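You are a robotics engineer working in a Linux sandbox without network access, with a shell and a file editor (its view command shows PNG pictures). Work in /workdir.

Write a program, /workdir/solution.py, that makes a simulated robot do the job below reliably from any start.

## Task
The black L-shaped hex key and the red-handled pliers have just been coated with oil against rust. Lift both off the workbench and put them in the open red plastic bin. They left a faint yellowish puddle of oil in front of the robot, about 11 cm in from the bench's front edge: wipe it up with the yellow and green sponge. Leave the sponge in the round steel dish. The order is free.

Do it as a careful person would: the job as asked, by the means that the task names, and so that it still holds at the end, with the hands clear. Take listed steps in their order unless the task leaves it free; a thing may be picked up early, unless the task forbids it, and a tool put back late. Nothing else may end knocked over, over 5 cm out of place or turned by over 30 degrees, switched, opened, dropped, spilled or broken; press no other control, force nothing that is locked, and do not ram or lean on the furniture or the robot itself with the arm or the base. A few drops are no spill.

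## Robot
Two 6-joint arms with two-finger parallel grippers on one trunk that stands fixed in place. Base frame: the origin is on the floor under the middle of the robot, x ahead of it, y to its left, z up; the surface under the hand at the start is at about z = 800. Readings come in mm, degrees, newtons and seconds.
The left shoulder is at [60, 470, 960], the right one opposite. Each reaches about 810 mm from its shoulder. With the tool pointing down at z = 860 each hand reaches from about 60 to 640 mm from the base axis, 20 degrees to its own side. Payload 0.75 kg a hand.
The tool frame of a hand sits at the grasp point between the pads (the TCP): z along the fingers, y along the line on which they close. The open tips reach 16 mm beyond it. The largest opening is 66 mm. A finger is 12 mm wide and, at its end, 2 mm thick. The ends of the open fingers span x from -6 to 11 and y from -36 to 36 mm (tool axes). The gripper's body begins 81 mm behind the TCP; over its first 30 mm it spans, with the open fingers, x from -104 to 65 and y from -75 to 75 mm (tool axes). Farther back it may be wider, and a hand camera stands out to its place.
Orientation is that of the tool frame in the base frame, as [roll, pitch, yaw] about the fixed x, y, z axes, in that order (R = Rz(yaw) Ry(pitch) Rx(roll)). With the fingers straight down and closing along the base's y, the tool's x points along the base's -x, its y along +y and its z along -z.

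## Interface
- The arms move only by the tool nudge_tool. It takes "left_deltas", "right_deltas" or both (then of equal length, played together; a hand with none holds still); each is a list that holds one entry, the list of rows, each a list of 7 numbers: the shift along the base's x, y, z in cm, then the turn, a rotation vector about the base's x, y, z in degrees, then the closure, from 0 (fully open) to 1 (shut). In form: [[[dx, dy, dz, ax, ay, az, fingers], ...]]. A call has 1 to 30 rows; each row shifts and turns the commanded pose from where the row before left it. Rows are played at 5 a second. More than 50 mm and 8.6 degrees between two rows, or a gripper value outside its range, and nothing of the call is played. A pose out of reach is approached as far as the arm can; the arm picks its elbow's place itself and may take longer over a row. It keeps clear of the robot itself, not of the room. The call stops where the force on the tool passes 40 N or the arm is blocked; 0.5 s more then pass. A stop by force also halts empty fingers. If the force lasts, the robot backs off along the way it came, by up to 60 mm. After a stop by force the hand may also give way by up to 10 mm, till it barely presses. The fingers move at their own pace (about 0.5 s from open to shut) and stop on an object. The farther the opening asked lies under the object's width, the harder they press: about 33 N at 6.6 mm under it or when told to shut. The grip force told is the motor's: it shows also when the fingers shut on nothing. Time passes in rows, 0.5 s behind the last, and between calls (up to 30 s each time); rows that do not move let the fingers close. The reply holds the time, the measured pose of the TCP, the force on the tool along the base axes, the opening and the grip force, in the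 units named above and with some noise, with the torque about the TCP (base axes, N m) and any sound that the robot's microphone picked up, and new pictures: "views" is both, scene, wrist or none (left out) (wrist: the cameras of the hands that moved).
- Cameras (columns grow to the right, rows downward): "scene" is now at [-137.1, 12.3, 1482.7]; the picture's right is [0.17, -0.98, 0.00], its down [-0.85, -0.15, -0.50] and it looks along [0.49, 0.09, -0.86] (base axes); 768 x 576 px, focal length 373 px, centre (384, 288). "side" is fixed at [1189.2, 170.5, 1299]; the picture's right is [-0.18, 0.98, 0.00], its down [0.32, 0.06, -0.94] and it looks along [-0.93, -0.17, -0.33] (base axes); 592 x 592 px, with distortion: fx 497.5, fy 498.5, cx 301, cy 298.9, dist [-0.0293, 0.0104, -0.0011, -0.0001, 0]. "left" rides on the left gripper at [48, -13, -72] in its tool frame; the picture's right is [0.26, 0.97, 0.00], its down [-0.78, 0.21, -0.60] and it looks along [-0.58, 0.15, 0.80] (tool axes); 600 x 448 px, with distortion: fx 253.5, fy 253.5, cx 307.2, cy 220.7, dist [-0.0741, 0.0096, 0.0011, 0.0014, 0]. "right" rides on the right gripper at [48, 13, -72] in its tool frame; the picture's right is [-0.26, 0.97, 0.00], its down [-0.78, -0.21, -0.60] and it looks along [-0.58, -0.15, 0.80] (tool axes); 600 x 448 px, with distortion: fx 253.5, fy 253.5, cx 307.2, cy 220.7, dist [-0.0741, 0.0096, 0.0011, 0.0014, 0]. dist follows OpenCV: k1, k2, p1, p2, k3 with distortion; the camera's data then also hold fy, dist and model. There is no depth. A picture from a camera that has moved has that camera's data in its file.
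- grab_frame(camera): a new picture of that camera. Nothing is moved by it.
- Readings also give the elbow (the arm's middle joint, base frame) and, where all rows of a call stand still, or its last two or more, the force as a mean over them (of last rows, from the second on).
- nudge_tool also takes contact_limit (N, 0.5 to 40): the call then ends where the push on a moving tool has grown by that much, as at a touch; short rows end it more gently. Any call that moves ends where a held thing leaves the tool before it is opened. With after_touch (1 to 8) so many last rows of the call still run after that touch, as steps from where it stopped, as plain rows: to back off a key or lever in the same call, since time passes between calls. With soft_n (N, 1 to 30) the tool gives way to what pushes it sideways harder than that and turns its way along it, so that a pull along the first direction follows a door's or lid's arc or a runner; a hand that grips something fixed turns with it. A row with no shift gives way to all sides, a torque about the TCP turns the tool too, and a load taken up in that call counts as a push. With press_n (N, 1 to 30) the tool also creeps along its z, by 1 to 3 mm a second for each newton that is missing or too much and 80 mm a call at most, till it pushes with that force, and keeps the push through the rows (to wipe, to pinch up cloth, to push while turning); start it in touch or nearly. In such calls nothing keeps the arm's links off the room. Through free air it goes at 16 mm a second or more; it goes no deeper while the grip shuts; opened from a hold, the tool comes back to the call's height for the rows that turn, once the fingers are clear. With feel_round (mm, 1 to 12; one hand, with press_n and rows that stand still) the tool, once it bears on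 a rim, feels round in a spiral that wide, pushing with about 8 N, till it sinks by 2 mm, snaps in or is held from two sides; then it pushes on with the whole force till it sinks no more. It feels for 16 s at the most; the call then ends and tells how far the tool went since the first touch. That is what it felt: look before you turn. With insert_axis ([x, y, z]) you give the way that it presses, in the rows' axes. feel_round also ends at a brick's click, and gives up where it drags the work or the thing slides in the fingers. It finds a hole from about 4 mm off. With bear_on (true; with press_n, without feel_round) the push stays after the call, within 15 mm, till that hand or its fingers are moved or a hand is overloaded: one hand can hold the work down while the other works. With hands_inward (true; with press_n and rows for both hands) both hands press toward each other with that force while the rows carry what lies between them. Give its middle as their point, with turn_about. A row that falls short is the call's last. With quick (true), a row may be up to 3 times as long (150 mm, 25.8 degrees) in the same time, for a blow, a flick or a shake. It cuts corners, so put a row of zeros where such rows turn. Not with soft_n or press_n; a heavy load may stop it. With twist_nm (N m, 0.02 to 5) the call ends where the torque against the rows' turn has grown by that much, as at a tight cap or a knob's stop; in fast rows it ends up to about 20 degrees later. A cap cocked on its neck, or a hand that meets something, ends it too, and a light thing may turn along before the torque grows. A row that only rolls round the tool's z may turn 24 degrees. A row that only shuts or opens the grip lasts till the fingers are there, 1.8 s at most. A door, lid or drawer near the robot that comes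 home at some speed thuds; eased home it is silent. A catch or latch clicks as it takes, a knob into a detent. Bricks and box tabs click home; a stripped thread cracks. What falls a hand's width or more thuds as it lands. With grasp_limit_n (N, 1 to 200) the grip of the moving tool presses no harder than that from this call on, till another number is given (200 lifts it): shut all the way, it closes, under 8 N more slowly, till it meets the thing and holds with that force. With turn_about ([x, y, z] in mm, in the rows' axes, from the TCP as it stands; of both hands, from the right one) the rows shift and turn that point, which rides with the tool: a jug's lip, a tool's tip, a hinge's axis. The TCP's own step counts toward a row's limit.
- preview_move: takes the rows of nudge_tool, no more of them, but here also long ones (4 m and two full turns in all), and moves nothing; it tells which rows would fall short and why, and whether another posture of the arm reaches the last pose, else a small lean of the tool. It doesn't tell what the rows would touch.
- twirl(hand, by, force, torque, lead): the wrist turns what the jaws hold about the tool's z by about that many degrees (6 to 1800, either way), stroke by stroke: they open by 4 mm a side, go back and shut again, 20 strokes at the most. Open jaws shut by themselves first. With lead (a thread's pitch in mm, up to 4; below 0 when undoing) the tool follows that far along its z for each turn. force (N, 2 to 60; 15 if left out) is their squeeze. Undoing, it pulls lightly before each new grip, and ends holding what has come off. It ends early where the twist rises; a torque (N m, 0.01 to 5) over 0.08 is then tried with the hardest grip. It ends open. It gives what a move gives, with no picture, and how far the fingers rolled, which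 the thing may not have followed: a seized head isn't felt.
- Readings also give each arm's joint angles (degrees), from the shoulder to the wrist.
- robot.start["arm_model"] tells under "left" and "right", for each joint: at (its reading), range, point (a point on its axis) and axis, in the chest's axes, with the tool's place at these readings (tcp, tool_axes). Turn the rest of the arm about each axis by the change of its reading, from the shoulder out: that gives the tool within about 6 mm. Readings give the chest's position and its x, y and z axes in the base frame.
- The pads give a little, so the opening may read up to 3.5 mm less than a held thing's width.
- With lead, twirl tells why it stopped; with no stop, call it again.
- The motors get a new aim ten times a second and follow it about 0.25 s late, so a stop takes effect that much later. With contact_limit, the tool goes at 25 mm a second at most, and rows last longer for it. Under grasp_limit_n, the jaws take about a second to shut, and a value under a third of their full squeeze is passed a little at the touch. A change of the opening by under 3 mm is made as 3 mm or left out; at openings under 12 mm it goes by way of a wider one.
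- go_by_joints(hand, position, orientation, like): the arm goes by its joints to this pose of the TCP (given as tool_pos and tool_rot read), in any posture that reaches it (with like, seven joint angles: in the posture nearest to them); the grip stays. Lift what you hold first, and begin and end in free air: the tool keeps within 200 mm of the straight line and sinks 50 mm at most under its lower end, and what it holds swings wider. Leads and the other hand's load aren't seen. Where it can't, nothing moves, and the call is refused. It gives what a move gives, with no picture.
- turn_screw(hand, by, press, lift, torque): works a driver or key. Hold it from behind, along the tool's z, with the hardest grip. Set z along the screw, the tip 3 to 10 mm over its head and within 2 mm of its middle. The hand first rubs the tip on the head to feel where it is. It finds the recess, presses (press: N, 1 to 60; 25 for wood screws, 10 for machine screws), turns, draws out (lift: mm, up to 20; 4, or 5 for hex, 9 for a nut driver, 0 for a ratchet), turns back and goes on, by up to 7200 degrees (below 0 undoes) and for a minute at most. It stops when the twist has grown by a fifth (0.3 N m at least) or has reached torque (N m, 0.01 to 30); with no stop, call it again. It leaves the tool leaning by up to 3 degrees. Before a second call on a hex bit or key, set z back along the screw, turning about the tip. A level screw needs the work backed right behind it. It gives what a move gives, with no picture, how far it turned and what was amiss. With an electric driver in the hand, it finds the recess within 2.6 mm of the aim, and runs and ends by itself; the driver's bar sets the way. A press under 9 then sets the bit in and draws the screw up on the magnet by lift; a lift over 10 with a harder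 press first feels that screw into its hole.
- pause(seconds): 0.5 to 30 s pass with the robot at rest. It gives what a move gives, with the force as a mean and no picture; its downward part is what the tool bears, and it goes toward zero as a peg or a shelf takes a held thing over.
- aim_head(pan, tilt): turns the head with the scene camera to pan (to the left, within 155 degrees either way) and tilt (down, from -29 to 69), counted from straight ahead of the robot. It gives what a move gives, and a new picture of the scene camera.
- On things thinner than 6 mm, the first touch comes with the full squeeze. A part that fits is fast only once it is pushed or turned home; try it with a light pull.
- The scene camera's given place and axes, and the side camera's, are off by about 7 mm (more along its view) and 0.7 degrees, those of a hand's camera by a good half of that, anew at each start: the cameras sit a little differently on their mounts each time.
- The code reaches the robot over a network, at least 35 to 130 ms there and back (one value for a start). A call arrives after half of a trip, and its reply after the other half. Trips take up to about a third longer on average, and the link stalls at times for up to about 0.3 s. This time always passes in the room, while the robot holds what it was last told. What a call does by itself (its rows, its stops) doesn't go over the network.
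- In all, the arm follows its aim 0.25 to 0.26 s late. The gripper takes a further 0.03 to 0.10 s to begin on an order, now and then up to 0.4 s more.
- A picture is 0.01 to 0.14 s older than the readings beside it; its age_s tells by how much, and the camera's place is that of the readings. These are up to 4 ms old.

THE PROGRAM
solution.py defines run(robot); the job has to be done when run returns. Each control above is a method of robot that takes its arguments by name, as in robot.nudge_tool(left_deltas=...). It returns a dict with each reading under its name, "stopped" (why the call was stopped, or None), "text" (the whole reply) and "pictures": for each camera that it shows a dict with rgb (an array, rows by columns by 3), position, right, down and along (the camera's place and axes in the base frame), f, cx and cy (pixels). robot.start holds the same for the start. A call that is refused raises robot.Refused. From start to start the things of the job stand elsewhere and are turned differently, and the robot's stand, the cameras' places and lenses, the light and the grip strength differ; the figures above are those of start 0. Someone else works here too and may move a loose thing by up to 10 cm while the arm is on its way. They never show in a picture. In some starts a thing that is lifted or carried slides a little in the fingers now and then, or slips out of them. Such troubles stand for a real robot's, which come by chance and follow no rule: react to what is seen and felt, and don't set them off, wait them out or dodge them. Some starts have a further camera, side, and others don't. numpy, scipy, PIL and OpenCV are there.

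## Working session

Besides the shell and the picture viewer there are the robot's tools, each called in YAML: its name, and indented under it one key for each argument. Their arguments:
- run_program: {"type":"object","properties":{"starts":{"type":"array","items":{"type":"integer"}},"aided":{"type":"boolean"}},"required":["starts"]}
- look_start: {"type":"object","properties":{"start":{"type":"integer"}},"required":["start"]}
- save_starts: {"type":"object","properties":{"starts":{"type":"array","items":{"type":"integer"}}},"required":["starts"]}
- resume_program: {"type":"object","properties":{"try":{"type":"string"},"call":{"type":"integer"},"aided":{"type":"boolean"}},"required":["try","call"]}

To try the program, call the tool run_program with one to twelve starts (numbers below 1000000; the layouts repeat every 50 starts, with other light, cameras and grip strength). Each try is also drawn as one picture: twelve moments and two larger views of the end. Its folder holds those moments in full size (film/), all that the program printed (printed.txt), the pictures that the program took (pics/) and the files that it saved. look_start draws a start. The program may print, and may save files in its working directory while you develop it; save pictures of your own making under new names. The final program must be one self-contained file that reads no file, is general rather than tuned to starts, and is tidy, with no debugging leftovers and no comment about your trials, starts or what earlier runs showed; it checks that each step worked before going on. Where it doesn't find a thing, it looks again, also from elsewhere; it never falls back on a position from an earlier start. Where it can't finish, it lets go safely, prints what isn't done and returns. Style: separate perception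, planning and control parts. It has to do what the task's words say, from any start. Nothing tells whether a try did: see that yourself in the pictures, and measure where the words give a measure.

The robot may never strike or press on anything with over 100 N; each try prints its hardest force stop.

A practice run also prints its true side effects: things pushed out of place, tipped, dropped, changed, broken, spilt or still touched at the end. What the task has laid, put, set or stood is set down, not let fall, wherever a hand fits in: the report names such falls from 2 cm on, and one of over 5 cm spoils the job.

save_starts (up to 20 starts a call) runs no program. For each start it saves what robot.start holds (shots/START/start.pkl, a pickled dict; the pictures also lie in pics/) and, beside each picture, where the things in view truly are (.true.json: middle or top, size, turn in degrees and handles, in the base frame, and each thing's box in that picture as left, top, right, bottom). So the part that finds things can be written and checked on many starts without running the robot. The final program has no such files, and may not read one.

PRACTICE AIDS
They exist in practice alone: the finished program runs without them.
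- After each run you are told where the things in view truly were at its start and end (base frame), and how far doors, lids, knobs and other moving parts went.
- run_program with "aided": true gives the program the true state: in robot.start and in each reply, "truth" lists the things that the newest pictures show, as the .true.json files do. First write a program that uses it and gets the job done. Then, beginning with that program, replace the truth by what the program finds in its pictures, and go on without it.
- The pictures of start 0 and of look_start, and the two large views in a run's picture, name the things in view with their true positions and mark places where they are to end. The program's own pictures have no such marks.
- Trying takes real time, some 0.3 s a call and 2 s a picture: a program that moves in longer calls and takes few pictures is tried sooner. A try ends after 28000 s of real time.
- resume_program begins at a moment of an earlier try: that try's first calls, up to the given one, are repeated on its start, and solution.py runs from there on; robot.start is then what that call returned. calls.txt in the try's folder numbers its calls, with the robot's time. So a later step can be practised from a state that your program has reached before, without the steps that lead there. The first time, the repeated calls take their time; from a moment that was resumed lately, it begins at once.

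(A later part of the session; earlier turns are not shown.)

```bash
cd /workdir && cat src/c_planning.py; cat src/z_dev.py; cat src/z_sponge.py
```

```text
# ======================================================================================
# Planning
# ======================================================================================

class Terrain:
    """The heights over the bench that a hand and its load have to clear."""

    def __init__(self, edge, clutter, things):
        self.edge, self.heights, self.wider = edge, clutter.copy(), {}
        for thing in things:
            low, high = (GROUND.index(thing.xy + way * thing.kind.radius).astype(int) for way in (-1, 1))
            window = tuple(slice(max(a, 0), b + 1) for a, b in zip(low, high))
            self.heights[window] += thing.heights(GROUND.points[window])

    def lowest(self, points, places, margin):
        """How low the fingertips can go at each place, with these points about them staying clear."""
        if margin not in self.wider:
            heights = cv2.dilate(self.heights, disc(margin / GROUND.step))
            self.wider[margin] = heights + (heights > 25) * np.float32(margin / 2)
        stride = (GROUND.shape[1], 1)
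        cells = np.round(GROUND.index(places)).astype(int) @ stride
        cells = cells[:, None] + np.round(points[:, :2] / GROUND.step).astype(int) @ stride
        return BENCH + (self.wider[margin].take(cells, mode="clip") - points[:, 2].astype(np.float32)).max(1)

    def from_edge(self, points, places):
        """How far in from the bench's front edge all the points lie, at each place."""
        return places[:, 0] + points[:, 0].min() - self.edge


@dataclass(frozen=True)
class Grip:
    """A way to hold a thing."""
    kind: Kind
    side: int
    hold: Hold
    turn: float
    lean: float        # about the line on which the fingers close
    roll: float
    opening: float

    def pose(self, thing):
        """The hand's pose that holds the thing so while it lies flat."""
        yaw = thing.yaw + self.turn
        corner = 5 * abs(np.sin(self.lean)) + self.opening / 2 * abs(np.sin(self.roll))
        height = thing.floor + max(self.hold.height, corner)
        return np.r_[thing.world(self.hold.point), BENCH + height, yaw, spin(yaw) @ (self.roll, self.lean)]

    def in_hand(self, local, height):
        """Points of the held thing in tool axes, measured from between the fingertips."""
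        thing = Thing(self.kind, 0, 0, 0, self.side)
        pose = self.pose(thing)
        return (at_height(thing.world(local), height) - pose[:3]) @ orientation(pose)

    @cached_property
    def load(self):
        return np.vstack([self.in_hand(self.kind.footprint, height) for height in (0, self.kind.height)])

    def points(self, arm, loaded):
        if not loaded:
            return hand_points(arm.sign, self.opening)
        return np.vstack([self.load, hand_points(arm.sign, self.hold.release)])

    def thing_at(self, pose):
        """Where the held thing lies if the hand lets go in this pose."""
        origin, ahead = self.in_hand([(0, 0), (1, 0)], 0) @ orientation(pose).T + pose[:3]
        return Thing(self.kind, *origin[:2], np.arctan2(*(ahead - origin)[1::-1]), self.side)


@dataclass(frozen=True)
class Plan:
    cost: float = np.inf
    pose: np.ndarray = None
    arm: Arm = None
    grip: Grip = None

    def __bool__(self):
        return bool(np.isfinite(self.cost))


def cheapest(plans):
    return min(plans, key=lambda plan: plan.cost, default=Plan())


def best_place(costs, pose, places, arm, grip):
    best = np.argmin(costs)
    return Plan(costs[best], np.r_[places[best], pose[2:]], arm, grip)


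def strain(arm, pose, places):
    """The cost of stretching the arm and rolling the wrist to take this pose at each place."""
    wrist = arm.wrist(at_height(places, pose[2] - BENCH), orientation(pose))
    stretch = np.linalg.norm(wrist, axis=1)
    roll = np.abs(wrap(pose[3] - np.arctan2(wrist[:, 1], wrist[:, 0])))
    cost = 4 * ramp(stretch, REACH - 60, REACH) ** 2 + ramp(roll, 110 * DEG, WRIST_ROLL)
    return np.where((stretch <= REACH) & (stretch > 200) & (roll <= WRIST_ROLL), cost, np.inf)


def effort(arm, pose, places, points, terrain):
    """Strain, and the cost of coming close to other things."""
    cost, points = strain(arm, pose, places), points @ orientation(pose).T
    open_places = np.flatnonzero(np.isfinite(cost))
    for margin, price in ((24, 0.5), (14, 1.5), (8, 4), (4, np.inf)):
        if len(open_places):
            open_places = open_places[terrain.lowest(points, places[open_places], margin) > pose[2] + 1.5]
            cost[open_places] += price
    return cost


def grips(thing):
    """The ways to hold a thing, each with the cost of its awkwardness."""
    for hold in thing.kind.holds:
        for (opening, narrow), half, lean, roll in product(hold.openings, (0, np.pi), range(-32, 33, 8), hold.rolls):
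            cost = hold.cost + narrow + (lean / 18) ** 2 + 4 * (roll / max(*hold.rolls, 1)) ** 2
            if thing.spread <= hold.most_spread:
                yield cost, Grip(thing.kind, thing.side, hold, hold.direction + half, lean * DEG, roll * DEG, opening)


def plan_picks(arm, thing, terrain, count):
    """The best few ways, all unlike each other, for this arm to take the thing."""
    best = {}
    for cost, grip in grips(thing):
        pose = grip.pose(thing)
        cost += effort(arm, pose, pose[None, :2], grip.points(arm, False), terrain)[0]
        manner = (grip.turn, grip.lean)
        best[manner] = cheapest([best.get(manner, Plan()), Plan(cost, pose, arm, grip)])
    return sorted(filter(None, best.values()), key=lambda plan: plan.cost)[:count]


def plan_drop(arm, grip, box, terrain):
    """Where in the bin to let go of a tool: as low as the hand can get, and with one end on the floor."""
    places = box.world(Grid((0, 0), (48, 36), 6).points.reshape(-1, 2))
    hand, floor, plans = hand_points(arm.sign, grip.hold.release), BENCH + BIN_FLOOR, []
    hand = hand[hand[:, 2] > -160]
    for turn, lean, roll in product(range(0, 360, 15), (0, -10, 10, -20, 20), (0, -8, 8)):
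        yaw = box.yaw + turn * DEG
        pose = np.r_[box.xy, BENCH + 70, yaw, spin(yaw) @ (roll * DEG, lean * DEG)]
        tool = orientation(pose)
        load, points = grip.load @ tool.T, hand @ tool.T
        cost = strain(arm, pose, places) + (lean / 20) ** 2 + (roll / 8) ** 2
        fit = np.isfinite(cost)
        fit[fit] = terrain.lowest(load, places[fit], 8) < BENCH + 70
        if fit.any():
            bare, loaded = (np.array([terrain.lowest(part, places[fit], margin) for margin in (4, 8, 14)])
                            for part in (points, load))
            levels, low, high = np.maximum(bare, loaded), load[:, 2].min(), load[:, 2].max()
            falls = levels + (low + high - grip.kind.height) / 2 - floor
            gap = np.maximum(np.maximum(bare[1], levels[0]) + low - floor, 0) * ramp(falls[0], 8, 24)
            cost = cost[fit] + (0.15, 0.1, 0.05) @ np.clip(falls, 12, 90) + 0.3 * gap + 4 * ramp(falls[0], 33, 43)
            cost[falls[0] > 43] = np.inf
            plans.append(best_place(cost, at_level(pose, levels[0, cost.argmin()]), places[fit], arm, grip))
    return cheapest(plans)


def plan_rest(arm, grip, terrain, near, receiver=None):
    """A free place on the bench to set a thing down, where the receiving arm can take it well."""
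    shifts = Grid((380, 0), (160, 400), 20).points.reshape(-1, 2)
    takers = [(cost, way) for cost, way in grips(Thing(grip.kind, 0, 0, 0, grip.side))
              if cost < 2 and receiver]
    plans = []
    for yaw in np.arange(0, 2 * np.pi, 15 * DEG):
        thing = Thing(grip.kind, 0, 0, yaw, grip.side)
        pose = grip.pose(thing)
        places = shifts + pose[:2]
        cost = effort(arm, pose, places, grip.points(arm, True), terrain) + np.linalg.norm(places - near, axis=1) / 300
        inset = terrain.from_edge(grip.load @ orientation(pose).T, places)
        cost += np.where(inset > 5, 2 * ramp(inset, 40, 5), np.inf)
        fit = np.isfinite(cost)
        if fit.any() and receiver:
            cost[fit] += np.min([extra + effort(receiver, way.pose(thing), shifts[fit] + way.pose(thing)[:2],
                                                way.points(receiver, False), terrain) for extra, way in takers], axis=0)
        plans.append(best_place(cost, pose, places, arm, grip))
    return cheapest(plans)


def plan_delivery(arm, grip, box, terrain, near):
    """Into the bin or, if this arm can't do that well, to where the other arm can take over."""
    drop = plan_drop(arm, grip, box, terrain)
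    if box.y * arm.sign > 0:
        return drop
    relay = plan_rest(arm, grip, terrain, near, arm.other)
    return cheapest([drop, replace(relay, cost=relay.cost + 18)])


def plan_stowing(tool, box, terrain):
    """The way to take a tool that gets it into the bin best."""
    return cheapest(replace(pick, cost=pick.cost + plan_delivery(arm, pick.grip, box, terrain, tool.xy).cost)
                    for arm in (LEFT, RIGHT) for pick in plan_picks(arm, tool, terrain, 9))


def plan_dish(arm, grip, dish, terrain):
    plans = []
    for yaw in np.arange(0, 2 * np.pi, 15 * DEG):
        pose = grip.pose(Thing(grip.kind, dish.x, dish.y, yaw, floor=DISH_FLOOR))
        points = hand_points(arm.sign, grip.hold.release)
        plans.append(Plan(effort(arm, pose, pose[None, :2], points, terrain)[0], pose, arm, grip))
    return cheapest(plans)


def plan_wipe(arm, grip, oil, terrain):
    """Broadside strokes to and fro over the oily points; the plan's pose is the row of their ends."""
    plans, step, sinking = [], 8.0, 9.0
    points = np.vstack([grip.load, hand_points(arm.sign, grip.hold.squeeze) + (0, 0, sinking)])
    for yaw in np.arange(0, 2 * np.pi, 15 * DEG):
        sponge = Thing(grip.kind, *oil.mean(0), yaw)
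        pose, local = grip.pose(sponge), sponge.local(oil)
        (left, near), (right, far) = local.min(0), local.max(0)
        inset = min(25, (right - left) / 2)
        ends, costs, rubbed = [], [], np.zeros(len(oil))
        for lane in span(left + inset, right - inset, 40):
            stops = np.array([(lane, y) for y in span(near - 25, far + 25, step)])
            places = sponge.world(stops + grip.hold.point)
            cost = effort(arm, pose, places, points, terrain)
            cost[terrain.from_edge(grip.load @ orientation(pose).T, places) < -10] = np.inf
            runs = np.split(np.arange(len(stops)), np.flatnonzero(np.diff(cost < 5)) + 1)
            run = max(runs, key=lambda r: len(r) * (cost[r[0]] < 5))
            if cost[run[0]] < 5 and len(run) > 3:
                ends.append([np.r_[places[i], pose[2:]] for i in (run[0], run[-1])])
                costs.append(cost[run].mean())
                rubbed += step * (grip.kind.outline(local[:, None] - stops[run]) < -5).sum(1)
        if ends:
            plans.append(Plan(np.mean(costs) + 60 * (1 - ramp(rubbed, 0, 30).mean()), np.array(ends), arm, grip))
    return cheapest(plans)


def plan_sponging(sponge, oil, dish, terrain):
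    """The way to take the sponge that serves best for the wiping, if any is due, and for the dish."""
    plans = []
    for arm in (LEFT, RIGHT):
        for pick in plan_picks(arm, sponge, terrain, 18):
            cost = pick.cost + plan_dish(arm, pick.grip, dish, terrain).cost
            if oil is not None and np.isfinite(cost):
                cost += plan_wipe(arm, pick.grip, oil, terrain).cost
            plans.append(replace(pick, cost=cost))
    return cheapest(plans)


def search_spots(box):
    """Places to look at from close by: in the bin, behind it, and then all over the bench."""
    by_bin = [box.xy, box.xy * (1 + 170 / np.linalg.norm(box.xy))] if box else []
    return by_bin + list(np.array([(500, 100), (480, -130), (330, -100), (500, -380), (300, -380), (330, 520)], float))


def plan_viewpoint(spot):
    """The nearer arm, and a pose from which its camera looks down on the spot."""
    arm = LEFT if spot[1] > 0 else RIGHT
    outward = (spot - arm.shoulder[:2]) / np.linalg.norm(spot - arm.shoulder[:2])
    return arm, np.r_[spot - 50 * outward, BENCH + 190, np.arctan2(outward[1], outward[0]), 0, 0]


def plan_route(arm, start, goal, points, terrain, least):
    """Up, across at a level that clears everything on the way, and to over the goal."""
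    start, goal = arm.unwound(start), arm.unwound(goal)
    count = int(max(np.linalg.norm(goal[:2] - start[:2]) / 25, np.abs(goal[3:] - start[3:]).max() / (10 * DEG))) + 2
    line, level = np.linspace(start, goal, count), least
    for _ in range(2):
        route = [arm.within_reach(at_level(pose, level)) for pose in line]
        level = max(least, 22 + max(terrain.lowest(points @ orientation(p).T, p[None, :2], 24)[0] for p in route))
    levels = np.maximum(level, np.linspace(start[2], level, count))
    return [arm.within_reach(at_level(pose, z)) for pose, z in zip(line, levels)]


# ---------------------------------------------------------------- development only
import time as _time, traceback as _tb, builtins as _b
np.set_printoptions(precision=1, suppress=True, linewidth=220)
_out = open("log.txt", "w")
def _log(*a): _b.print(*a, file=_out, flush=True)
def print(*a): _b.print(f"[#{_n[0]}]", *a); _log("!!", *a)
def _fp(p): return f"{np.asarray(p)[:3]} {np.asarray(p)[3:] / DEG}"
def _ft(t): return "None" if t is None else f"{t.kind.name}{[k is t.kind for k in SPONGE_POSTURES].index(True) if t.kind == SPONGE else ""}({t.x:.1f},{t.y:.1f},{t.yaw / DEG:.1f},{t.side}{" s%.0f" % (t.spread / DEG) if t.spread else ""} m{t.match:.2f} v{t.visible:.2f})"
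def _fg(g): return f"{g.kind.name} at {g.hold.point} turn {g.turn / DEG:.0f} lean {g.lean / DEG:.0f} roll {g.roll / DEG:.0f} open {g.opening}"
def _wrap(owner, name, after):
    inner = getattr(owner, name) if not isinstance(owner, dict) else owner[name]
    def outer(*a, **k):
        t = _time.process_time()
        r = inner(*a, **k)
        after(r, _time.process_time() - t, *a, **k)
        return r
    owner.__setitem__(name, outer) if isinstance(owner, dict) else setattr(owner, name, outer)
def _before(owner, name, before):
    inner = getattr(owner, name)
    def outer(*a, **k):
        before(*a, **k)
        return inner(*a, **k)
    setattr(owner, name, outer)
_n = [0]
def _call(r, dt, link, control, **k):
    _n[0] += 1
    h = "left" if "left_deltas" in k else "right"
    extra = {a: b for a, b in k.items() if "deltas" not in a}
    if control == "nudge_tool":
        rows = np.array(k[h + "_deltas"][0])
        _log(f"    #{_n[0]} t{r['t']:.0f} {h} {len(rows)} rows {rows[:, :3].sum(0) * 10} {extra or ''} -> w {r[h + '_width']} g {r[h + '_gripper_force']} F {r[h + '_ft_force']}", ("STOP " + r["stopped"][:110]) if r["stopped"] else "",
              "".join(" | " + l for l in r["text"].splitlines() if "sound" in l.lower() or "hear" in l.lower()))
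    if "truth" in r and r.get("pictures"):
        _log("      truth", "; ".join(f"{t['name'][-6:]} {np.array(t['centre'])} y{t.get('yaw')} t{t.get('tilt')}" for t in r["truth"] if t["name"] in ("hex key", "pliers", "sponge", "parts bin", "steel parts dish")))
_wrap(Link, "call", _call)
_wrap(Link, "head_picture", lambda r, dt, link: _n.__setitem__(0, _n[0] + 1))
_wrap(Hand, "follow", lambda r, dt, h, poses, *a, **k: _log(f"      goal {_fp(h.arm.unwound(poses[-1]))} err {_fp(h.pose - h.arm.unwound(poses[-1]))}"))
_ok = [None]
_wrap(globals(), "register", lambda r, *a: _ok.__setitem__(0, r))
_wrap(Hand, "look", lambda r, dt, h, ref: _log(f"  look {h.arm.name} ok={_ok[0]} shift {h.shift} twist {Rotation.from_matrix(h.twist).as_rotvec(degrees=True)} pose {_fp(h.pose)} offs {h.camera_offsets[-1:]}"))
_wrap(Worker, "survey", lambda r, dt, j: _log(f"  survey #{_n[0]} moved={r}", " ".join(_ft(t) for t in j.things.values()) if r else ""))
_wrap(globals(), "track", lambda r, dt, v, t, *a: _log(f"  track {_ft(t)} -> {_ft(r)}"))
_wrap(globals(), "shows_in_bin", lambda r, dt, v, k, b: _log(f"  in bin {k.name} {r} {_ft(find_flat(v, PLIERS_ON_RED if k is PLIERS else k, b.xy, 90, BIN_FLOOR + 2))}"))
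_wrap(globals(), "find_puddle", lambda r, dt, *a: _log(f"  puddle {OIL.points[r[0]].mean(0)} area {r[0].sum() * 4} strength {r[1]:.3f}"))
_wrap(globals(), "oil_left", lambda r, dt, film, p, s: _log(f"  oil left {r.sum() * 4} mm2; film max {film[p].max():.3f} mean {film[p].mean():.3f} of {s:.3f}"))
_k = [0]
def _film(r, dt, *a):
    _k[0] += 1
    im = cv2.cvtColor(np.clip(r / 0.08 * 255, 0, 255).astype(np.uint8), cv2.COLOR_GRAY2BGR)
    cv2.imwrite(f"oil{_k[0]}.png", im[::-1, ::-1])
_wrap(globals(), "oil_film", _film)
_wrap(globals(), "map_clutter", lambda r, dt, v, e: (cv2.imwrite("ground.png", np.clip(r, 0, 255).astype(np.uint8)[::-1, ::-1]), _log(f"  edge {e}")))
def _held(v, dt, h, ref):
    if h.grip:
        im = v.rgb[..., ::-1].copy(); p = h.pose
        n = len(h.grip.load) // 2
        for x, y in v.project((h.grip.load[:n] + h.grip.load[n:]) / 2 @ orientation(p).T + p[:3]): cv2.circle(im, (int(x), int(y)), 2, (0, 255, 255), -1)
        cv2.imwrite(f"held{_n[0]:03d}.png", im)
_wrap(Hand, "look", _held)
_before(Hand, "open", lambda h, o: h.grip and _log(f"  RELEASE {h.grip.kind.name} z {h.pose[2]:.1f} load low {(h.grip.load @ orientation(h.pose).T)[:, 2].min() + h.pose[2]:.0f} high {(h.grip.load @ orientation(h.pose).T)[:, 2].max() + h.pose[2]:.0f}"))
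_before(Worker, "take", lambda w, plan: _log(f"TAKE {plan.arm.name} {_fg(plan.grip)} cost {plan.cost:.1f} {_fp(plan.pose)}"))
_before(Worker, "set_down", lambda w, plan, *a: _log(f"PUT {plan.arm.name} {plan.grip.kind.name} cost {plan.cost:.1f} {_fp(plan.pose)}"))
_before(Worker, "wipe", lambda w, plan: _log(f"WIPE {plan.arm.name} cost {plan.cost:.1f} {_fp(plan.pose[0, 0])} {plan.pose[..., :2].round().tolist()}"))
_before(Worker, "search", lambda w, kind: _log(f"SEARCH {kind.name}"))
_carry = Job.carry_out
def _carry_out(job):
    try:
        _carry(job)
    except Exception:
        print(_tb.format_exc()); raise
Job.carry_out = _carry_out


def run(robot):
    link = Link(robot); h = Hand(link, RIGHT)
    h.shift = np.array([12.9, 9.9, -0.7]); h.twist = turned(np.array([4.2, 2.1, -1.8]) * DEG)
    def show(tag):
        r = link.reply
        _b.print(tag, _fp(h.pose), "w", r["right_width"], "g", r["right_gripper_force"], "F", r["right_ft_force"], (r["stopped"] or "")[:60])
    h.opening = 22
    for _ in range(2):
        h._play(np.zeros((5, 6))); show("shut")
    h.follow([at_level(h.pose, 890)], 10); show("lift")
    c = np.array([402.5, -143.7]); d = np.array([1, 1]) / 2 ** .5
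    P = lambda xy, z: np.r_[xy, z, 135 * DEG, 0, 0]
    def peek(k):
        h.follow([at_level(h.pose, 900), P((478, -100), 875)], 25); h.follow([P((478, -100), 850)], 10)
        cv2.imwrite(f"w{k}.png", robot.grab_frame(camera="right")["pictures"]["right"]["rgb"][..., ::-1])
        cv2.imwrite(f"h{k}.png", robot.grab_frame(camera="scene")["pictures"]["scene"]["rgb"][..., ::-1])
    peek(0)
    for k, n in enumerate((1, 1, 2, 4, 8), 1):
        h.follow([P(c + 70 * d, 850)], 25)
        for z in (830, 815, 806):
            h.follow([P(c + 70 * d, z)], 8)
        rows = []
        for i in range(n):
            rows += [np.r_[(-1) ** i * -d * 1.4, 0, 0, 0, 0]] * 10
        h._play(np.array(rows)); show(f"rub {k}")
        peek(k)
```

```bash
cd /workdir && cat src/b_perception.py
```

```text
# ======================================================================================
# Perception
# ======================================================================================

class Grid:
    """A raster on the bench; rows run along x and columns along y."""

    def __init__(self, middle, half, step):
        half = np.broadcast_to(half, 2)
        self.step = step
        self.origin = np.array(middle[:2], float) - half
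        self.shape = tuple(int(2 * h / step) + 1 for h in half)

    def xy(self, index):
        return self.origin + np.asarray(index) * self.step

    def index(self, xy):
        return (np.asarray(xy)[..., :2] - self.origin) / self.step

    @cached_property
    def points(self):
        return self.xy(np.moveaxis(np.indices(self.shape), 0, -1))


def disc(radius):
    size = 2 * int(round(radius)) + 1
    return cv2.getStructuringElement(cv2.MORPH_ELLIPSE, (size, size))


def blur(image, sigma):
    rows, columns = np.broadcast_to(sigma, 2)
    return cv2.GaussianBlur(image.astype(np.float32), (0, 0), sigmaX=float(columns), sigmaY=float(rows))


def masked_blur(image, mask, sigma):
    return blur(image * mask, sigma) / (blur(mask, sigma) + 1e-4)


def climb(score, start, steps, tolerance=0.02):
    """The nearest maximum of score."""
    start, steps = np.array(start, float), np.array(steps, float)
    simplex = np.vstack([np.zeros(len(start)), np.eye(len(start))])
    found = minimize(lambda x: -score(start + x * steps), simplex[0], method="Nelder-Mead",
                     options={"initial_simplex": simplex, "xatol": tolerance, "fatol": 1e-3})
    return start + found.x * steps


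class View:
    """A picture with its camera. Tones are log(R/G), log(B/G) and log(G), less the wood's."""

    def __init__(self, picture, wood_tone=None):
        self.rgb = np.ascontiguousarray(picture["rgb"])
        self.position = np.array(picture["position"], float)
        axes = np.array([picture["right"], picture["down"], picture["along"]]).T
        self.axes = Rotation.from_matrix(axes).as_matrix()
        self.focal = np.array([picture["f"], picture.get("fy", picture["f"])])
        self.centre = np.array([picture["cx"], picture["cy"]])
        self.distortion = picture.get("dist")
        self.clear = np.ones(self.rgb.shape[:2], np.float32)
        red, green, blue = np.moveaxis(np.log(blur(self.rgb, 0.6) + 4), -1, 0)
        tones = np.dstack([red - green, blue - green, green])
        self.wood_tone = self._wood_tone(tones, wood_tone)
        self.tones = tones - self.wood_tone

    def _wood_tone(self, tones, earlier):
        grid = Grid(ZONE_MIDDLE, (170, 500), 4)
        samples = self.from_above(tones, grid, 0)[self.from_above(self.clear, grid, 0) > 0.99]
        tone = np.array([0.11, -0.38, 4.8], np.float32) if earlier is None else earlier
        windows = [(0.25, 0.22, 1.1), (0.1, 0.12, 0.6)] if earlier is None else [(0.08, 0.1, 0.6)]
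        for window in windows:
            alike = samples[np.all(np.abs(samples - tone) < window, axis=1)]
            if len(alike) > 300:
                tone = np.median(alike, axis=0)
        return tone

    def project(self, points):
        seen = (points - self.position) @ self.axes
        x, y = np.moveaxis(np.clip(seen[..., :2] / np.maximum(seen[..., 2:], 1e-3), -2, 2), -1, 0)
        if self.distortion is not None:
            k1, k2, p1, p2, k3 = self.distortion
            r2 = x * x + y * y
            gain = 1 + r2 * (k1 + r2 * (k2 + r2 * k3))
            x, y = (x * gain + 2 * p1 * x * y + p2 * (r2 + 2 * x * x),
                    y * gain + p1 * (r2 + 2 * y * y) + 2 * p2 * x * y)
        return np.stack([x, y], -1) * self.focal + self.centre

    def from_above(self, image, grid, height):
        """The image resampled on a level plane; zero outside the picture."""
        pixels = self.project(at_height(grid.points, height)).astype(np.float32)
        return cv2.remap(image, pixels[..., 0], pixels[..., 1], cv2.INTER_LINEAR)

    def sample(self, image, points):
        return map_coordinates(image, np.moveaxis(self.project(points), -1, 0)[::-1], order=1)

    def hide(self, parts, margin):
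        """Marks what these convex parts cover as not in view."""
        covered = np.zeros(self.clear.shape, np.uint8)
        for part in parts:
            cv2.fillConvexPoly(covered, cv2.convexHull(self.project(part).round().astype(np.int32)), 1)
        self.clear[cv2.dilate(covered, disc(margin)) > 0] = 0

    @cached_property
    def colours(self):
        """For each colour, how surely each pixel has it."""
        u, v, light = np.moveaxis(self.tones, -1, 0)
        red, green = ramp(u, 0.14, 0.34), ramp(u, -0.18, -0.34) * ramp(v, 0.35, 0.25)
        grey = ramp(v, 0.08, 0.2) * ramp(np.abs(u + 0.1), 0.25, 0.15)
        yellow = ramp(0.2 * np.clip(light, 0, 0.5) - v, 0.12, 0.24) * (1 - green) * (1 - red)
        wood = (np.abs(u) < 0.11) & (v < 0.13) & (v > -0.25) & (light > -0.85) & (light < 0.45)
        return {"red": red, "green": green, "yellow": yellow, "steel": grey, "wood": wood.astype(np.float32)}


# ---- where a hand's camera is --------------------------------------------------------

def wood_grain(view, grid, finest):
    """The bench's grain from above, at even contrast, and where it shows."""
    wood = cv2.morphologyEx(view.colours["wood"], cv2.MORPH_CLOSE, np.ones((2, 2), np.uint8))
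    shows = view.from_above(cv2.erode(wood, np.ones((5, 5), np.uint8)) * view.clear, grid, 0) > 0.99
    light = view.from_above(view.tones[..., 2], grid, 0)
    grain = (masked_blur(light, shows, finest / grid.step) - masked_blur(light, shows, 9 / grid.step)) * shows
    contrast = np.sqrt(masked_blur(grain * grain, shows, 20 / grid.step)) + 0.01
    return np.clip(grain / contrast, -2, 2).astype(np.float32), shows.astype(np.float32)


def match_patches(grain, shows, reference, reference_shows, reach, size=26):
    """For patches of grain: their places, their places in the reference, and the likeness."""
    padded, matches = np.pad(reference, reach), []
    for i, j in product(*(range(0, n - size, size // 2) for n in grain.shape)):
        patch, mask = grain[i:i + size, j:j + size], shows[i:i + size, j:j + size]
        if mask.mean() < 0.5 or reference_shows[i:i + size, j:j + size].mean() < 0.5:
            continue
        area = padded[i:i + size + 2 * reach, j:j + size + 2 * reach]
        energy = np.maximum(cv2.matchTemplate(area * area, mask, cv2.TM_CCORR), 0.2 * size * size)
        like = cv2.matchTemplate(area, patch, cv2.TM_CCORR) / np.sqrt((patch * patch).sum() * energy + 1e-6)
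        u, v = np.unravel_index(like.argmax(), like.shape)
        if like[u, v] > 0.3 and 0 < u < 2 * reach and 0 < v < 2 * reach:
            fine = [(a - c) / (2 * (a - 2 * b + c) - 1e-9) for a, b, c in (like[u - 1:u + 2, v], like[u, v - 1:v + 2])]
            place = np.argwhere(mask).mean(0) + (i, j)
            matches.append([*place, *(place + (u - reach, v - reach) + fine), like[u, v]])
    matches = np.array(matches).reshape(-1, 5)
    return matches[:, :2], matches[:, 2:4], matches[:, 4]


def register(view, reference, doubt, doubt_angle):
    """Corrects the view's camera so that its wood grain lies on the reference's. False if it can't."""
    position, axes = view.position, view.axes
    height = position[2] - BENCH
    grid = Grid(position + axes[:, 2] * height * 0.6, min(300, 1.3 * height + 40), 2.0)
    known = wood_grain(reference, grid, 1.5)
    change, agree = np.zeros(6), np.zeros(0, bool)
    for reach, scales in ((2 * doubt + 2 * doubt_angle * height, (12, 6, 3)), (12, (4, 2)), (6, (1.5,))):
        here, there, likeness = match_patches(*wood_grain(view, grid, 2.2), *known, int(reach / grid.step))
        if len(here) < 10:
            agree = np.zeros(0, bool)
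            break
        rays = (at_height(grid.xy(here), 0) - view.position) @ view.axes @ axes.T

        def misses(x):
            start, ways = position + x[:3], rays @ turned(x[3:]).T
            return start[:2] + ways[:, :2] * ((BENCH - start[2]) / ways[:, 2:]) - grid.xy(there)

        def residuals(x, scale):
            miss = misses(x)
            square = (miss * miss).sum(1) + 1e-9
            weight = 2 * likeness * np.sqrt(np.log1p(square / scale ** 2) / square)
            return np.r_[(miss * weight[:, None]).ravel(), x[:3] / doubt, x[3:] / doubt_angle]

        for scale in scales:
            change = least_squares(residuals, change, args=(scale,), method="lm", max_nfev=200,
                                   x_scale=[5, 5, 5, 0.03, 0.03, 0.03]).x
        view.position, view.axes = position + change[:3], turned(change[3:]) @ axes
        agree = (np.linalg.norm(misses(change), axis=1) < 2.5) & (likeness > 0.55)
    if agree.sum() >= 14 and agree.mean() > 0.55:
        return True
    view.position, view.axes = position, axes
    return False


def camera_offset(view, tcp, tool, sign):
    """How far a hand's camera sits from its nominal place (tool axes), by the open fingertips.

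    Returns the offset and how crisply the fingertips showed."""
    outline = TIP_OUTLINE * [1, sign, 1]
    share = np.linspace(0.1, 0.9, 9)[:, None]
    bright = np.log(blur(view.rgb.max(2), 0.8) + 10)

    def contrast(image, offset):
        pixels = view.project((outline - offset) @ tool.T + tcp)
        starts, ways = pixels[:, :-1, None], np.diff(pixels, axis=1)[:, :, None]
        outward = ways[..., ::-1] * [1, -1] / np.linalg.norm(ways, axis=-1, keepdims=True)
        outward *= 1.5 * sign * np.array([1, -1])[:, None, None, None]
        outer, inner = (map_coordinates(image, np.moveaxis(starts + ways * share + s * outward, -1, 0)[::-1], order=1)
                        for s in (1, -1))
        return np.clip(outer - inner, -1, 1.5).mean()

    soft = blur(bright, 2)
    offset = max(corners(span(-9, 9, 1.5), span(-7.5, 7.5, 1.5), span(-9, 9, 3)), key=lambda o: contrast(soft, o))
    for image in (soft, bright):
        offset = climb(lambda o: contrast(image, o), offset, (1, 1, 1))
    return offset, contrast(bright, offset)


# ---- where the things are ------------------------------------------------------------

@lru_cache(None)
def template(mark, radius):
    """Points in and round a mark, with weights that sum to 1/2 and to -1/2."""
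    axis = span(-radius - mark.rim, radius + mark.rim, 1.5)
    points = np.stack(np.meshgrid(axis, axis), -1).reshape(-1, 2)
    depth = mark.outline(points)
    inside, around = (depth < 0) & (depth > -mark.hollow), (depth > 0) & (depth < mark.rim)
    weights = inside / inside.sum() / 2 - around / around.sum() / 2
    return points[inside | around], weights[inside | around]


def evidence(view, mark, grid, floor):
    """From above: 1 where the mark's colour shows and -1 where another does; and what is in view."""
    height = floor + mark.height
    clear = (view.from_above(view.clear, grid, height) > 0.99).astype(np.float32)
    if mark.colour == "thin dark":
        red_light = view.from_above(view.tones[..., 0] + view.tones[..., 2], grid, height)
        darker = cv2.morphologyEx(red_light, cv2.MORPH_BLACKHAT, disc(10 / grid.step))
        grey = view.from_above(view.colours["steel"], grid, height)
        off_platform = grid.points[..., 0] > PLATFORM_EDGE + 35
        has = (ramp(darker + 0.4 * grey, 0.3, 0.8) * off_platform).astype(np.float32)
    else:
        has = view.from_above(view.colours[mark.colour], grid, height)
    return (2 * has - 1) * clear, clear


def refine_flat(view, thing):
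    """The best fit of a flat mark close to where the thing is thought to lie.

    What the part in view leaves open stays as it was."""
    kind = thing.kind
    grid = Grid(thing.xy, kind.radius + 40, 1.0)
    points, weights = template(kind.mark, kind.radius)
    sharp, seen = evidence(view, kind.mark, grid, thing.floor)
    inside = weights > 0

    def placed(pose):
        return Thing(kind, *pose[:3], thing.side, thing.floor, np.clip(pose[3], 0, PLIERS_SPREAD) * kind.hinged)

    def fit(image, pose):
        cells = grid.index(placed(pose).world(points)).T
        has, shows = (map_coordinates(layer, cells, order=1) for layer in (image, seen))
        shares = [has[part].sum() / max(shows[part].sum(), 0.15 * part.sum()) for part in (inside, ~inside)]
        return (shares[0] - shares[1]) / 2, shows[inside].mean()

    def score(image, pose):
        return fit(image, pose)[0] - (placed(pose).shift_from(thing) / 80) ** 2 - 1e-3 * abs(pose[3] - thing.spread)

    pose = (thing.x, thing.y, thing.yaw, thing.spread)
    for image, step in ((blur(sharp, 2.5), 3), (blur(sharp, 0.8), 1)):
        pose = climb(lambda p: score(image, p), pose, (step, step, step * DEG, 2 * step * DEG), 0.05)
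    match, visible = fit(sharp, pose)
    return replace(placed(pose), match=match, visible=visible)


def find_flat(view, kind, middle, half, floor):
    """The best fit of a flat mark anywhere in an area."""
    grid = Grid(middle, np.add(half, 40), 3.0)
    image, _ = evidence(view, kind.mark, grid, floor)
    points, weights = template(kind.mark, kind.radius)
    size = 2 * int((kind.radius + kind.mark.rim + 10) / grid.step) + 1
    peaks = []
    for yaw, side, spread in product(np.arange(0, kind.symmetry, 5 * DEG) if kind.symmetry else [0.0],
                                     (1, -1) if kind.handed else (1,),
                                     np.linspace(0, PLIERS_SPREAD, 4 if kind.hinged else 1)):
        shape, kernel = Thing(kind, 0, 0, yaw, side, floor, spread), np.zeros((size, size), np.float32)
        np.add.at(kernel, tuple(np.round(shape.world(points) / grid.step).astype(int).T + size // 2), weights)
        score = cv2.filter2D(image, -1, kernel, borderType=cv2.BORDER_CONSTANT)
        best = np.unravel_index(score.argmax(), score.shape)
        x, y = grid.xy(best)
        peaks.append((score[best], replace(shape, x=x, y=y)))
    rivals = []
    for _, thing in sorted(peaks, key=lambda peak: -peak[0]):
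        if len(rivals) < 3 and all(thing.shift_from(other) > 40 for other in rivals):
            rivals.append(thing)
    return max((refine_flat(view, thing) for thing in rivals), key=lambda t: t.match * t.visible)


def refine_solid(view, thing, doubt=80.0, size=200):
    """The best fit of a thing's coloured silhouette within about doubt of where it is thought to lie."""
    colours = [colour for colour, _ in thing.kind.blocks]
    pixels = view.project(np.vstack(thing.solids()))
    zoom = size / (1.5 * np.ptp(pixels, axis=0).max() + 1)
    origin = (pixels.min(0) + pixels.max(0) - size / zoom) / 2
    to_window = np.array([[zoom, 0, -zoom * origin[0]], [0, zoom, -zoom * origin[1]]])
    clear = cv2.warpAffine(view.clear, to_window, (size, size))
    has = {colour: cv2.warpAffine(view.colours[colour], to_window, (size, size)) * clear for colour in colours}

    def placed(pose):
        return replace(thing, x=pose[0], y=pose[1], yaw=pose[2])

    def fit(pose):
        """Agreeing less disagreeing pixels, those in view, and all of the silhouette."""
        parts, drawn = placed(pose).solids(), np.zeros((size, size), np.uint8)
        outward = parts[-1].mean(0) - parts[0].mean(0)
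        face = max(parts[0] @ outward)
        for i in range(len(parts))[::1 if view.position @ outward > face else -1]:
            outline = cv2.convexHull(np.round((view.project(parts[i]) - origin) * zoom * 16).astype(np.int32))
            cv2.fillConvexPoly(drawn, outline, 1 + colours.index(colours[i]), shift=4)
        agreeing, in_view = sum(has[c][drawn == 1 + colours.index(c)].sum() for c in has), clear[drawn > 0].sum()
        return 2 * agreeing - in_view, in_view, np.count_nonzero(drawn)

    pose = (thing.x, thing.y, thing.yaw)
    area = fit(pose)[2] + 1
    for step in (doubt / 12, 2.0):
        pose = climb(lambda p: fit(p)[0] / area - (placed(p).shift_from(thing) / doubt) ** 2 / 2,
                     pose, (step, step, step / thing.kind.radius), 0.15)
    balance, in_view, area = fit(pose)
    return replace(placed(pose), match=balance / max(in_view, sum(has.values()).sum(), 1), visible=in_view / (area + 1))


def find_solid(view, kind, middle, half, floor):
    """The best fit of a silhouette, in any posture, to the largest patches of its colours."""
    grid = Grid(middle, half, 4.0)
    coloured = sum(view.colours[colour] for colour in dict(kind.blocks)) * view.clear
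    patches = cv2.morphologyEx((view.from_above(coloured, grid, floor + kind.height / 2) > 0.5).astype(np.uint8),
                               cv2.MORPH_OPEN, disc(kind.radius / 30))
    _, _, stats, middles = cv2.connectedComponentsWithStats(patches)
    places = grid.xy(middles[1 + np.argsort(-stats[1:, cv2.CC_STAT_AREA])[:2], ::-1])
    fits = [refine_solid(view, Thing(posture, *place, yaw, floor=floor), 240, 80) for place, posture, yaw in
            product(places, SPONGE_POSTURES if kind == SPONGE else [kind], np.arange(0, 2 * np.pi, 45 * DEG))
            if yaw < posture.symmetry or kind is BIN]
    best = sorted(fits, key=lambda t: -t.match * t.visible)[:3]
    return max((refine_solid(view, thing) for thing in best), key=lambda t: t.match * t.visible, default=None)


def refine(view, thing):
    return (refine_solid if thing.kind.blocks else refine_flat)(view, thing)


def find(view, kind, middle=ZONE_MIDDLE, half=ZONE_HALF, floor=0.0):
    """The thing in an area, or None if nothing there is enough like it."""
    thing = (find_solid if kind.blocks else find_flat)(view, kind, middle, half, floor)
    return thing if thing and thing.match * np.sqrt(thing.visible) > kind.least_match else None


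def track(view, known, middle=ZONE_MIDDLE, half=ZONE_HALF):
    """A known thing as this view shows it; known if its place isn't in view, None if it is gone."""
    near, other = refine(view, known), find(view, known.kind, middle, half, known.floor)
    hidden = near.visible < 0.2
    if other and other.shift_from(near) > 5 and (hidden or other.match > near.match + 0.1):
        return other
    return known if hidden else near if near.match > 0.7 * known.kind.least_match else None


def follow_up(view, kind, known):
    """Where the thing is by the head camera: known as long as the view doesn't contradict it."""
    seen = track(view, known) if known else find(view, kind)
    return known if known and seen and seen.shift_from(known) < 12 else seen


def shows_in_bin(view, kind, box):
    """Whether this view, from above, shows the tool lying in the bin."""
    seen = find(view, PLIERS_ON_RED if kind is PLIERS else kind, box.xy, 90, BIN_FLOOR + 2)
    return bool(seen) and box.distance(seen.world((45, 0))) < -8


# ---- the oil -------------------------------------------------------------------------

OIL = Grid((430, 0), (230, 400), 2.0)
OIL_MIDDLE = np.array([380.0, 0.0])   # in front of the robot
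FAINTEST_OIL = 0.024


def widened(mask, by):
    return cv2.dilate(mask.astype(np.uint8), disc(by / OIL.step)) > 0


def oil_film(views, things):
    """How much yellower than the rest of its plank the bare bench is."""
    red, blue, light = np.moveaxis(np.mean([view.from_above(view.tones, OIL, 0) for view in views], axis=0), -1, 0)
    bare = np.min([view.from_above(view.colours["wood"] * view.clear, OIL, 0) for view in views], axis=0) > 0.99
    for thing in things:
        bare &= thing.distance(OIL.points) > thing.kind.height / 6
    bare = cv2.erode(bare.astype(np.uint8), disc(1)) > 0
    bare &= masked_blur(light, bare, 3) > masked_blur(light, bare, 40) - 0.3    # not in shadow
    bare &= masked_blur(red, bare, 3) < masked_blur(red, bare, 40) + 0.025     # nor lit by something red
    blue, film = masked_blur(blue, bare, 1.2), np.zeros(OIL.shape)
    for _ in range(3):
        film = masked_blur(blue, bare & (film < 0.015), (2, 25)) - blue
    return cv2.morphologyEx(film * bare, cv2.MORPH_OPEN, disc(2))


def find_puddle(film, sources):
    """The strongest patch of film, by preference where the things lay that dripped, and how strong it is."""
    likely = 0.5 * ramp(np.linalg.norm(OIL.points - OIL_MIDDLE, axis=-1), 300, 150)
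    for thing in sources:
        likely = np.maximum(likely, ramp(thing.distance(OIL.points), 120, 20))
    peak = np.unravel_index((blur(film, 8) * likely).argmax(), OIL.shape)
    distance = np.linalg.norm(OIL.points - OIL.xy(peak), axis=-1)
    strength = np.percentile(film[distance < 20], 75)
    oily = ((film > 0.4 * strength) & (distance < 70)) | (distance < 20)
    _, labels = cv2.connectedComponents(widened(oily, 6).astype(np.uint8))
    return labels == labels[peak], strength


def oil_left(film, puddle, strength):
    """Where film still shows in and round the puddle; specks don't count."""
    oily = (film > max(0.35 * strength, FAINTEST_OIL)) & widened(puddle, 15)
    return cv2.morphologyEx(oily.astype(np.uint8), cv2.MORPH_OPEN, disc(2)) > 0


# ---- the bench and what else stands on it --------------------------------------------

GROUND = Grid((450, 0), (500, 900), 2.0)


def front_edge(view):
    """The x of the bench's front edge, where its top gives way to something darker."""
    grid = Grid((300, 0), (140, 300), 2.0)
    light = view.from_above(view.tones[..., 2], grid, 0)
    profile = np.ma.median(np.ma.array(light, mask=view.from_above(view.clear, grid, 0) < 0.99), axis=1).filled(0)
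    dark = np.convolve(profile < np.median(profile[-40:]) - 0.25, np.ones(5), "valid") == 5
    return grid.xy((np.flatnonzero(dark).max(initial=0) + 4, 0))[0]


def map_clutter(view, edge):
    """The most that can stand on the bench, from all that isn't wood."""
    coarse = Grid(GROUND.xy(np.array(GROUND.shape) // 2), (500, 900), 4.0)
    x, y = np.moveaxis(coarse.points, -1, 0)
    other = view.clear * (1 - view.colours["wood"]) * (view.tones[..., 2] < 0.3)
    other = cv2.morphologyEx(cv2.morphologyEx(other, cv2.MORPH_OPEN, disc(2)), cv2.MORPH_CLOSE, disc(5))
    standing = (x > edge + 25) & ((np.abs(y) < ZONE_HALF[1]) | (x > ZONE_MIDDLE[0]))
    heights = PLATFORM_HEIGHT * (x < PLATFORM_EDGE)
    for height in range(0, 300, 10):
        standing &= view.from_above(other, coarse, height) > 0.5
        heights += 10 * standing
    return cv2.resize(heights.astype(np.float32), GROUND.shape[::-1], interpolation=cv2.INTER_NEAREST)
```

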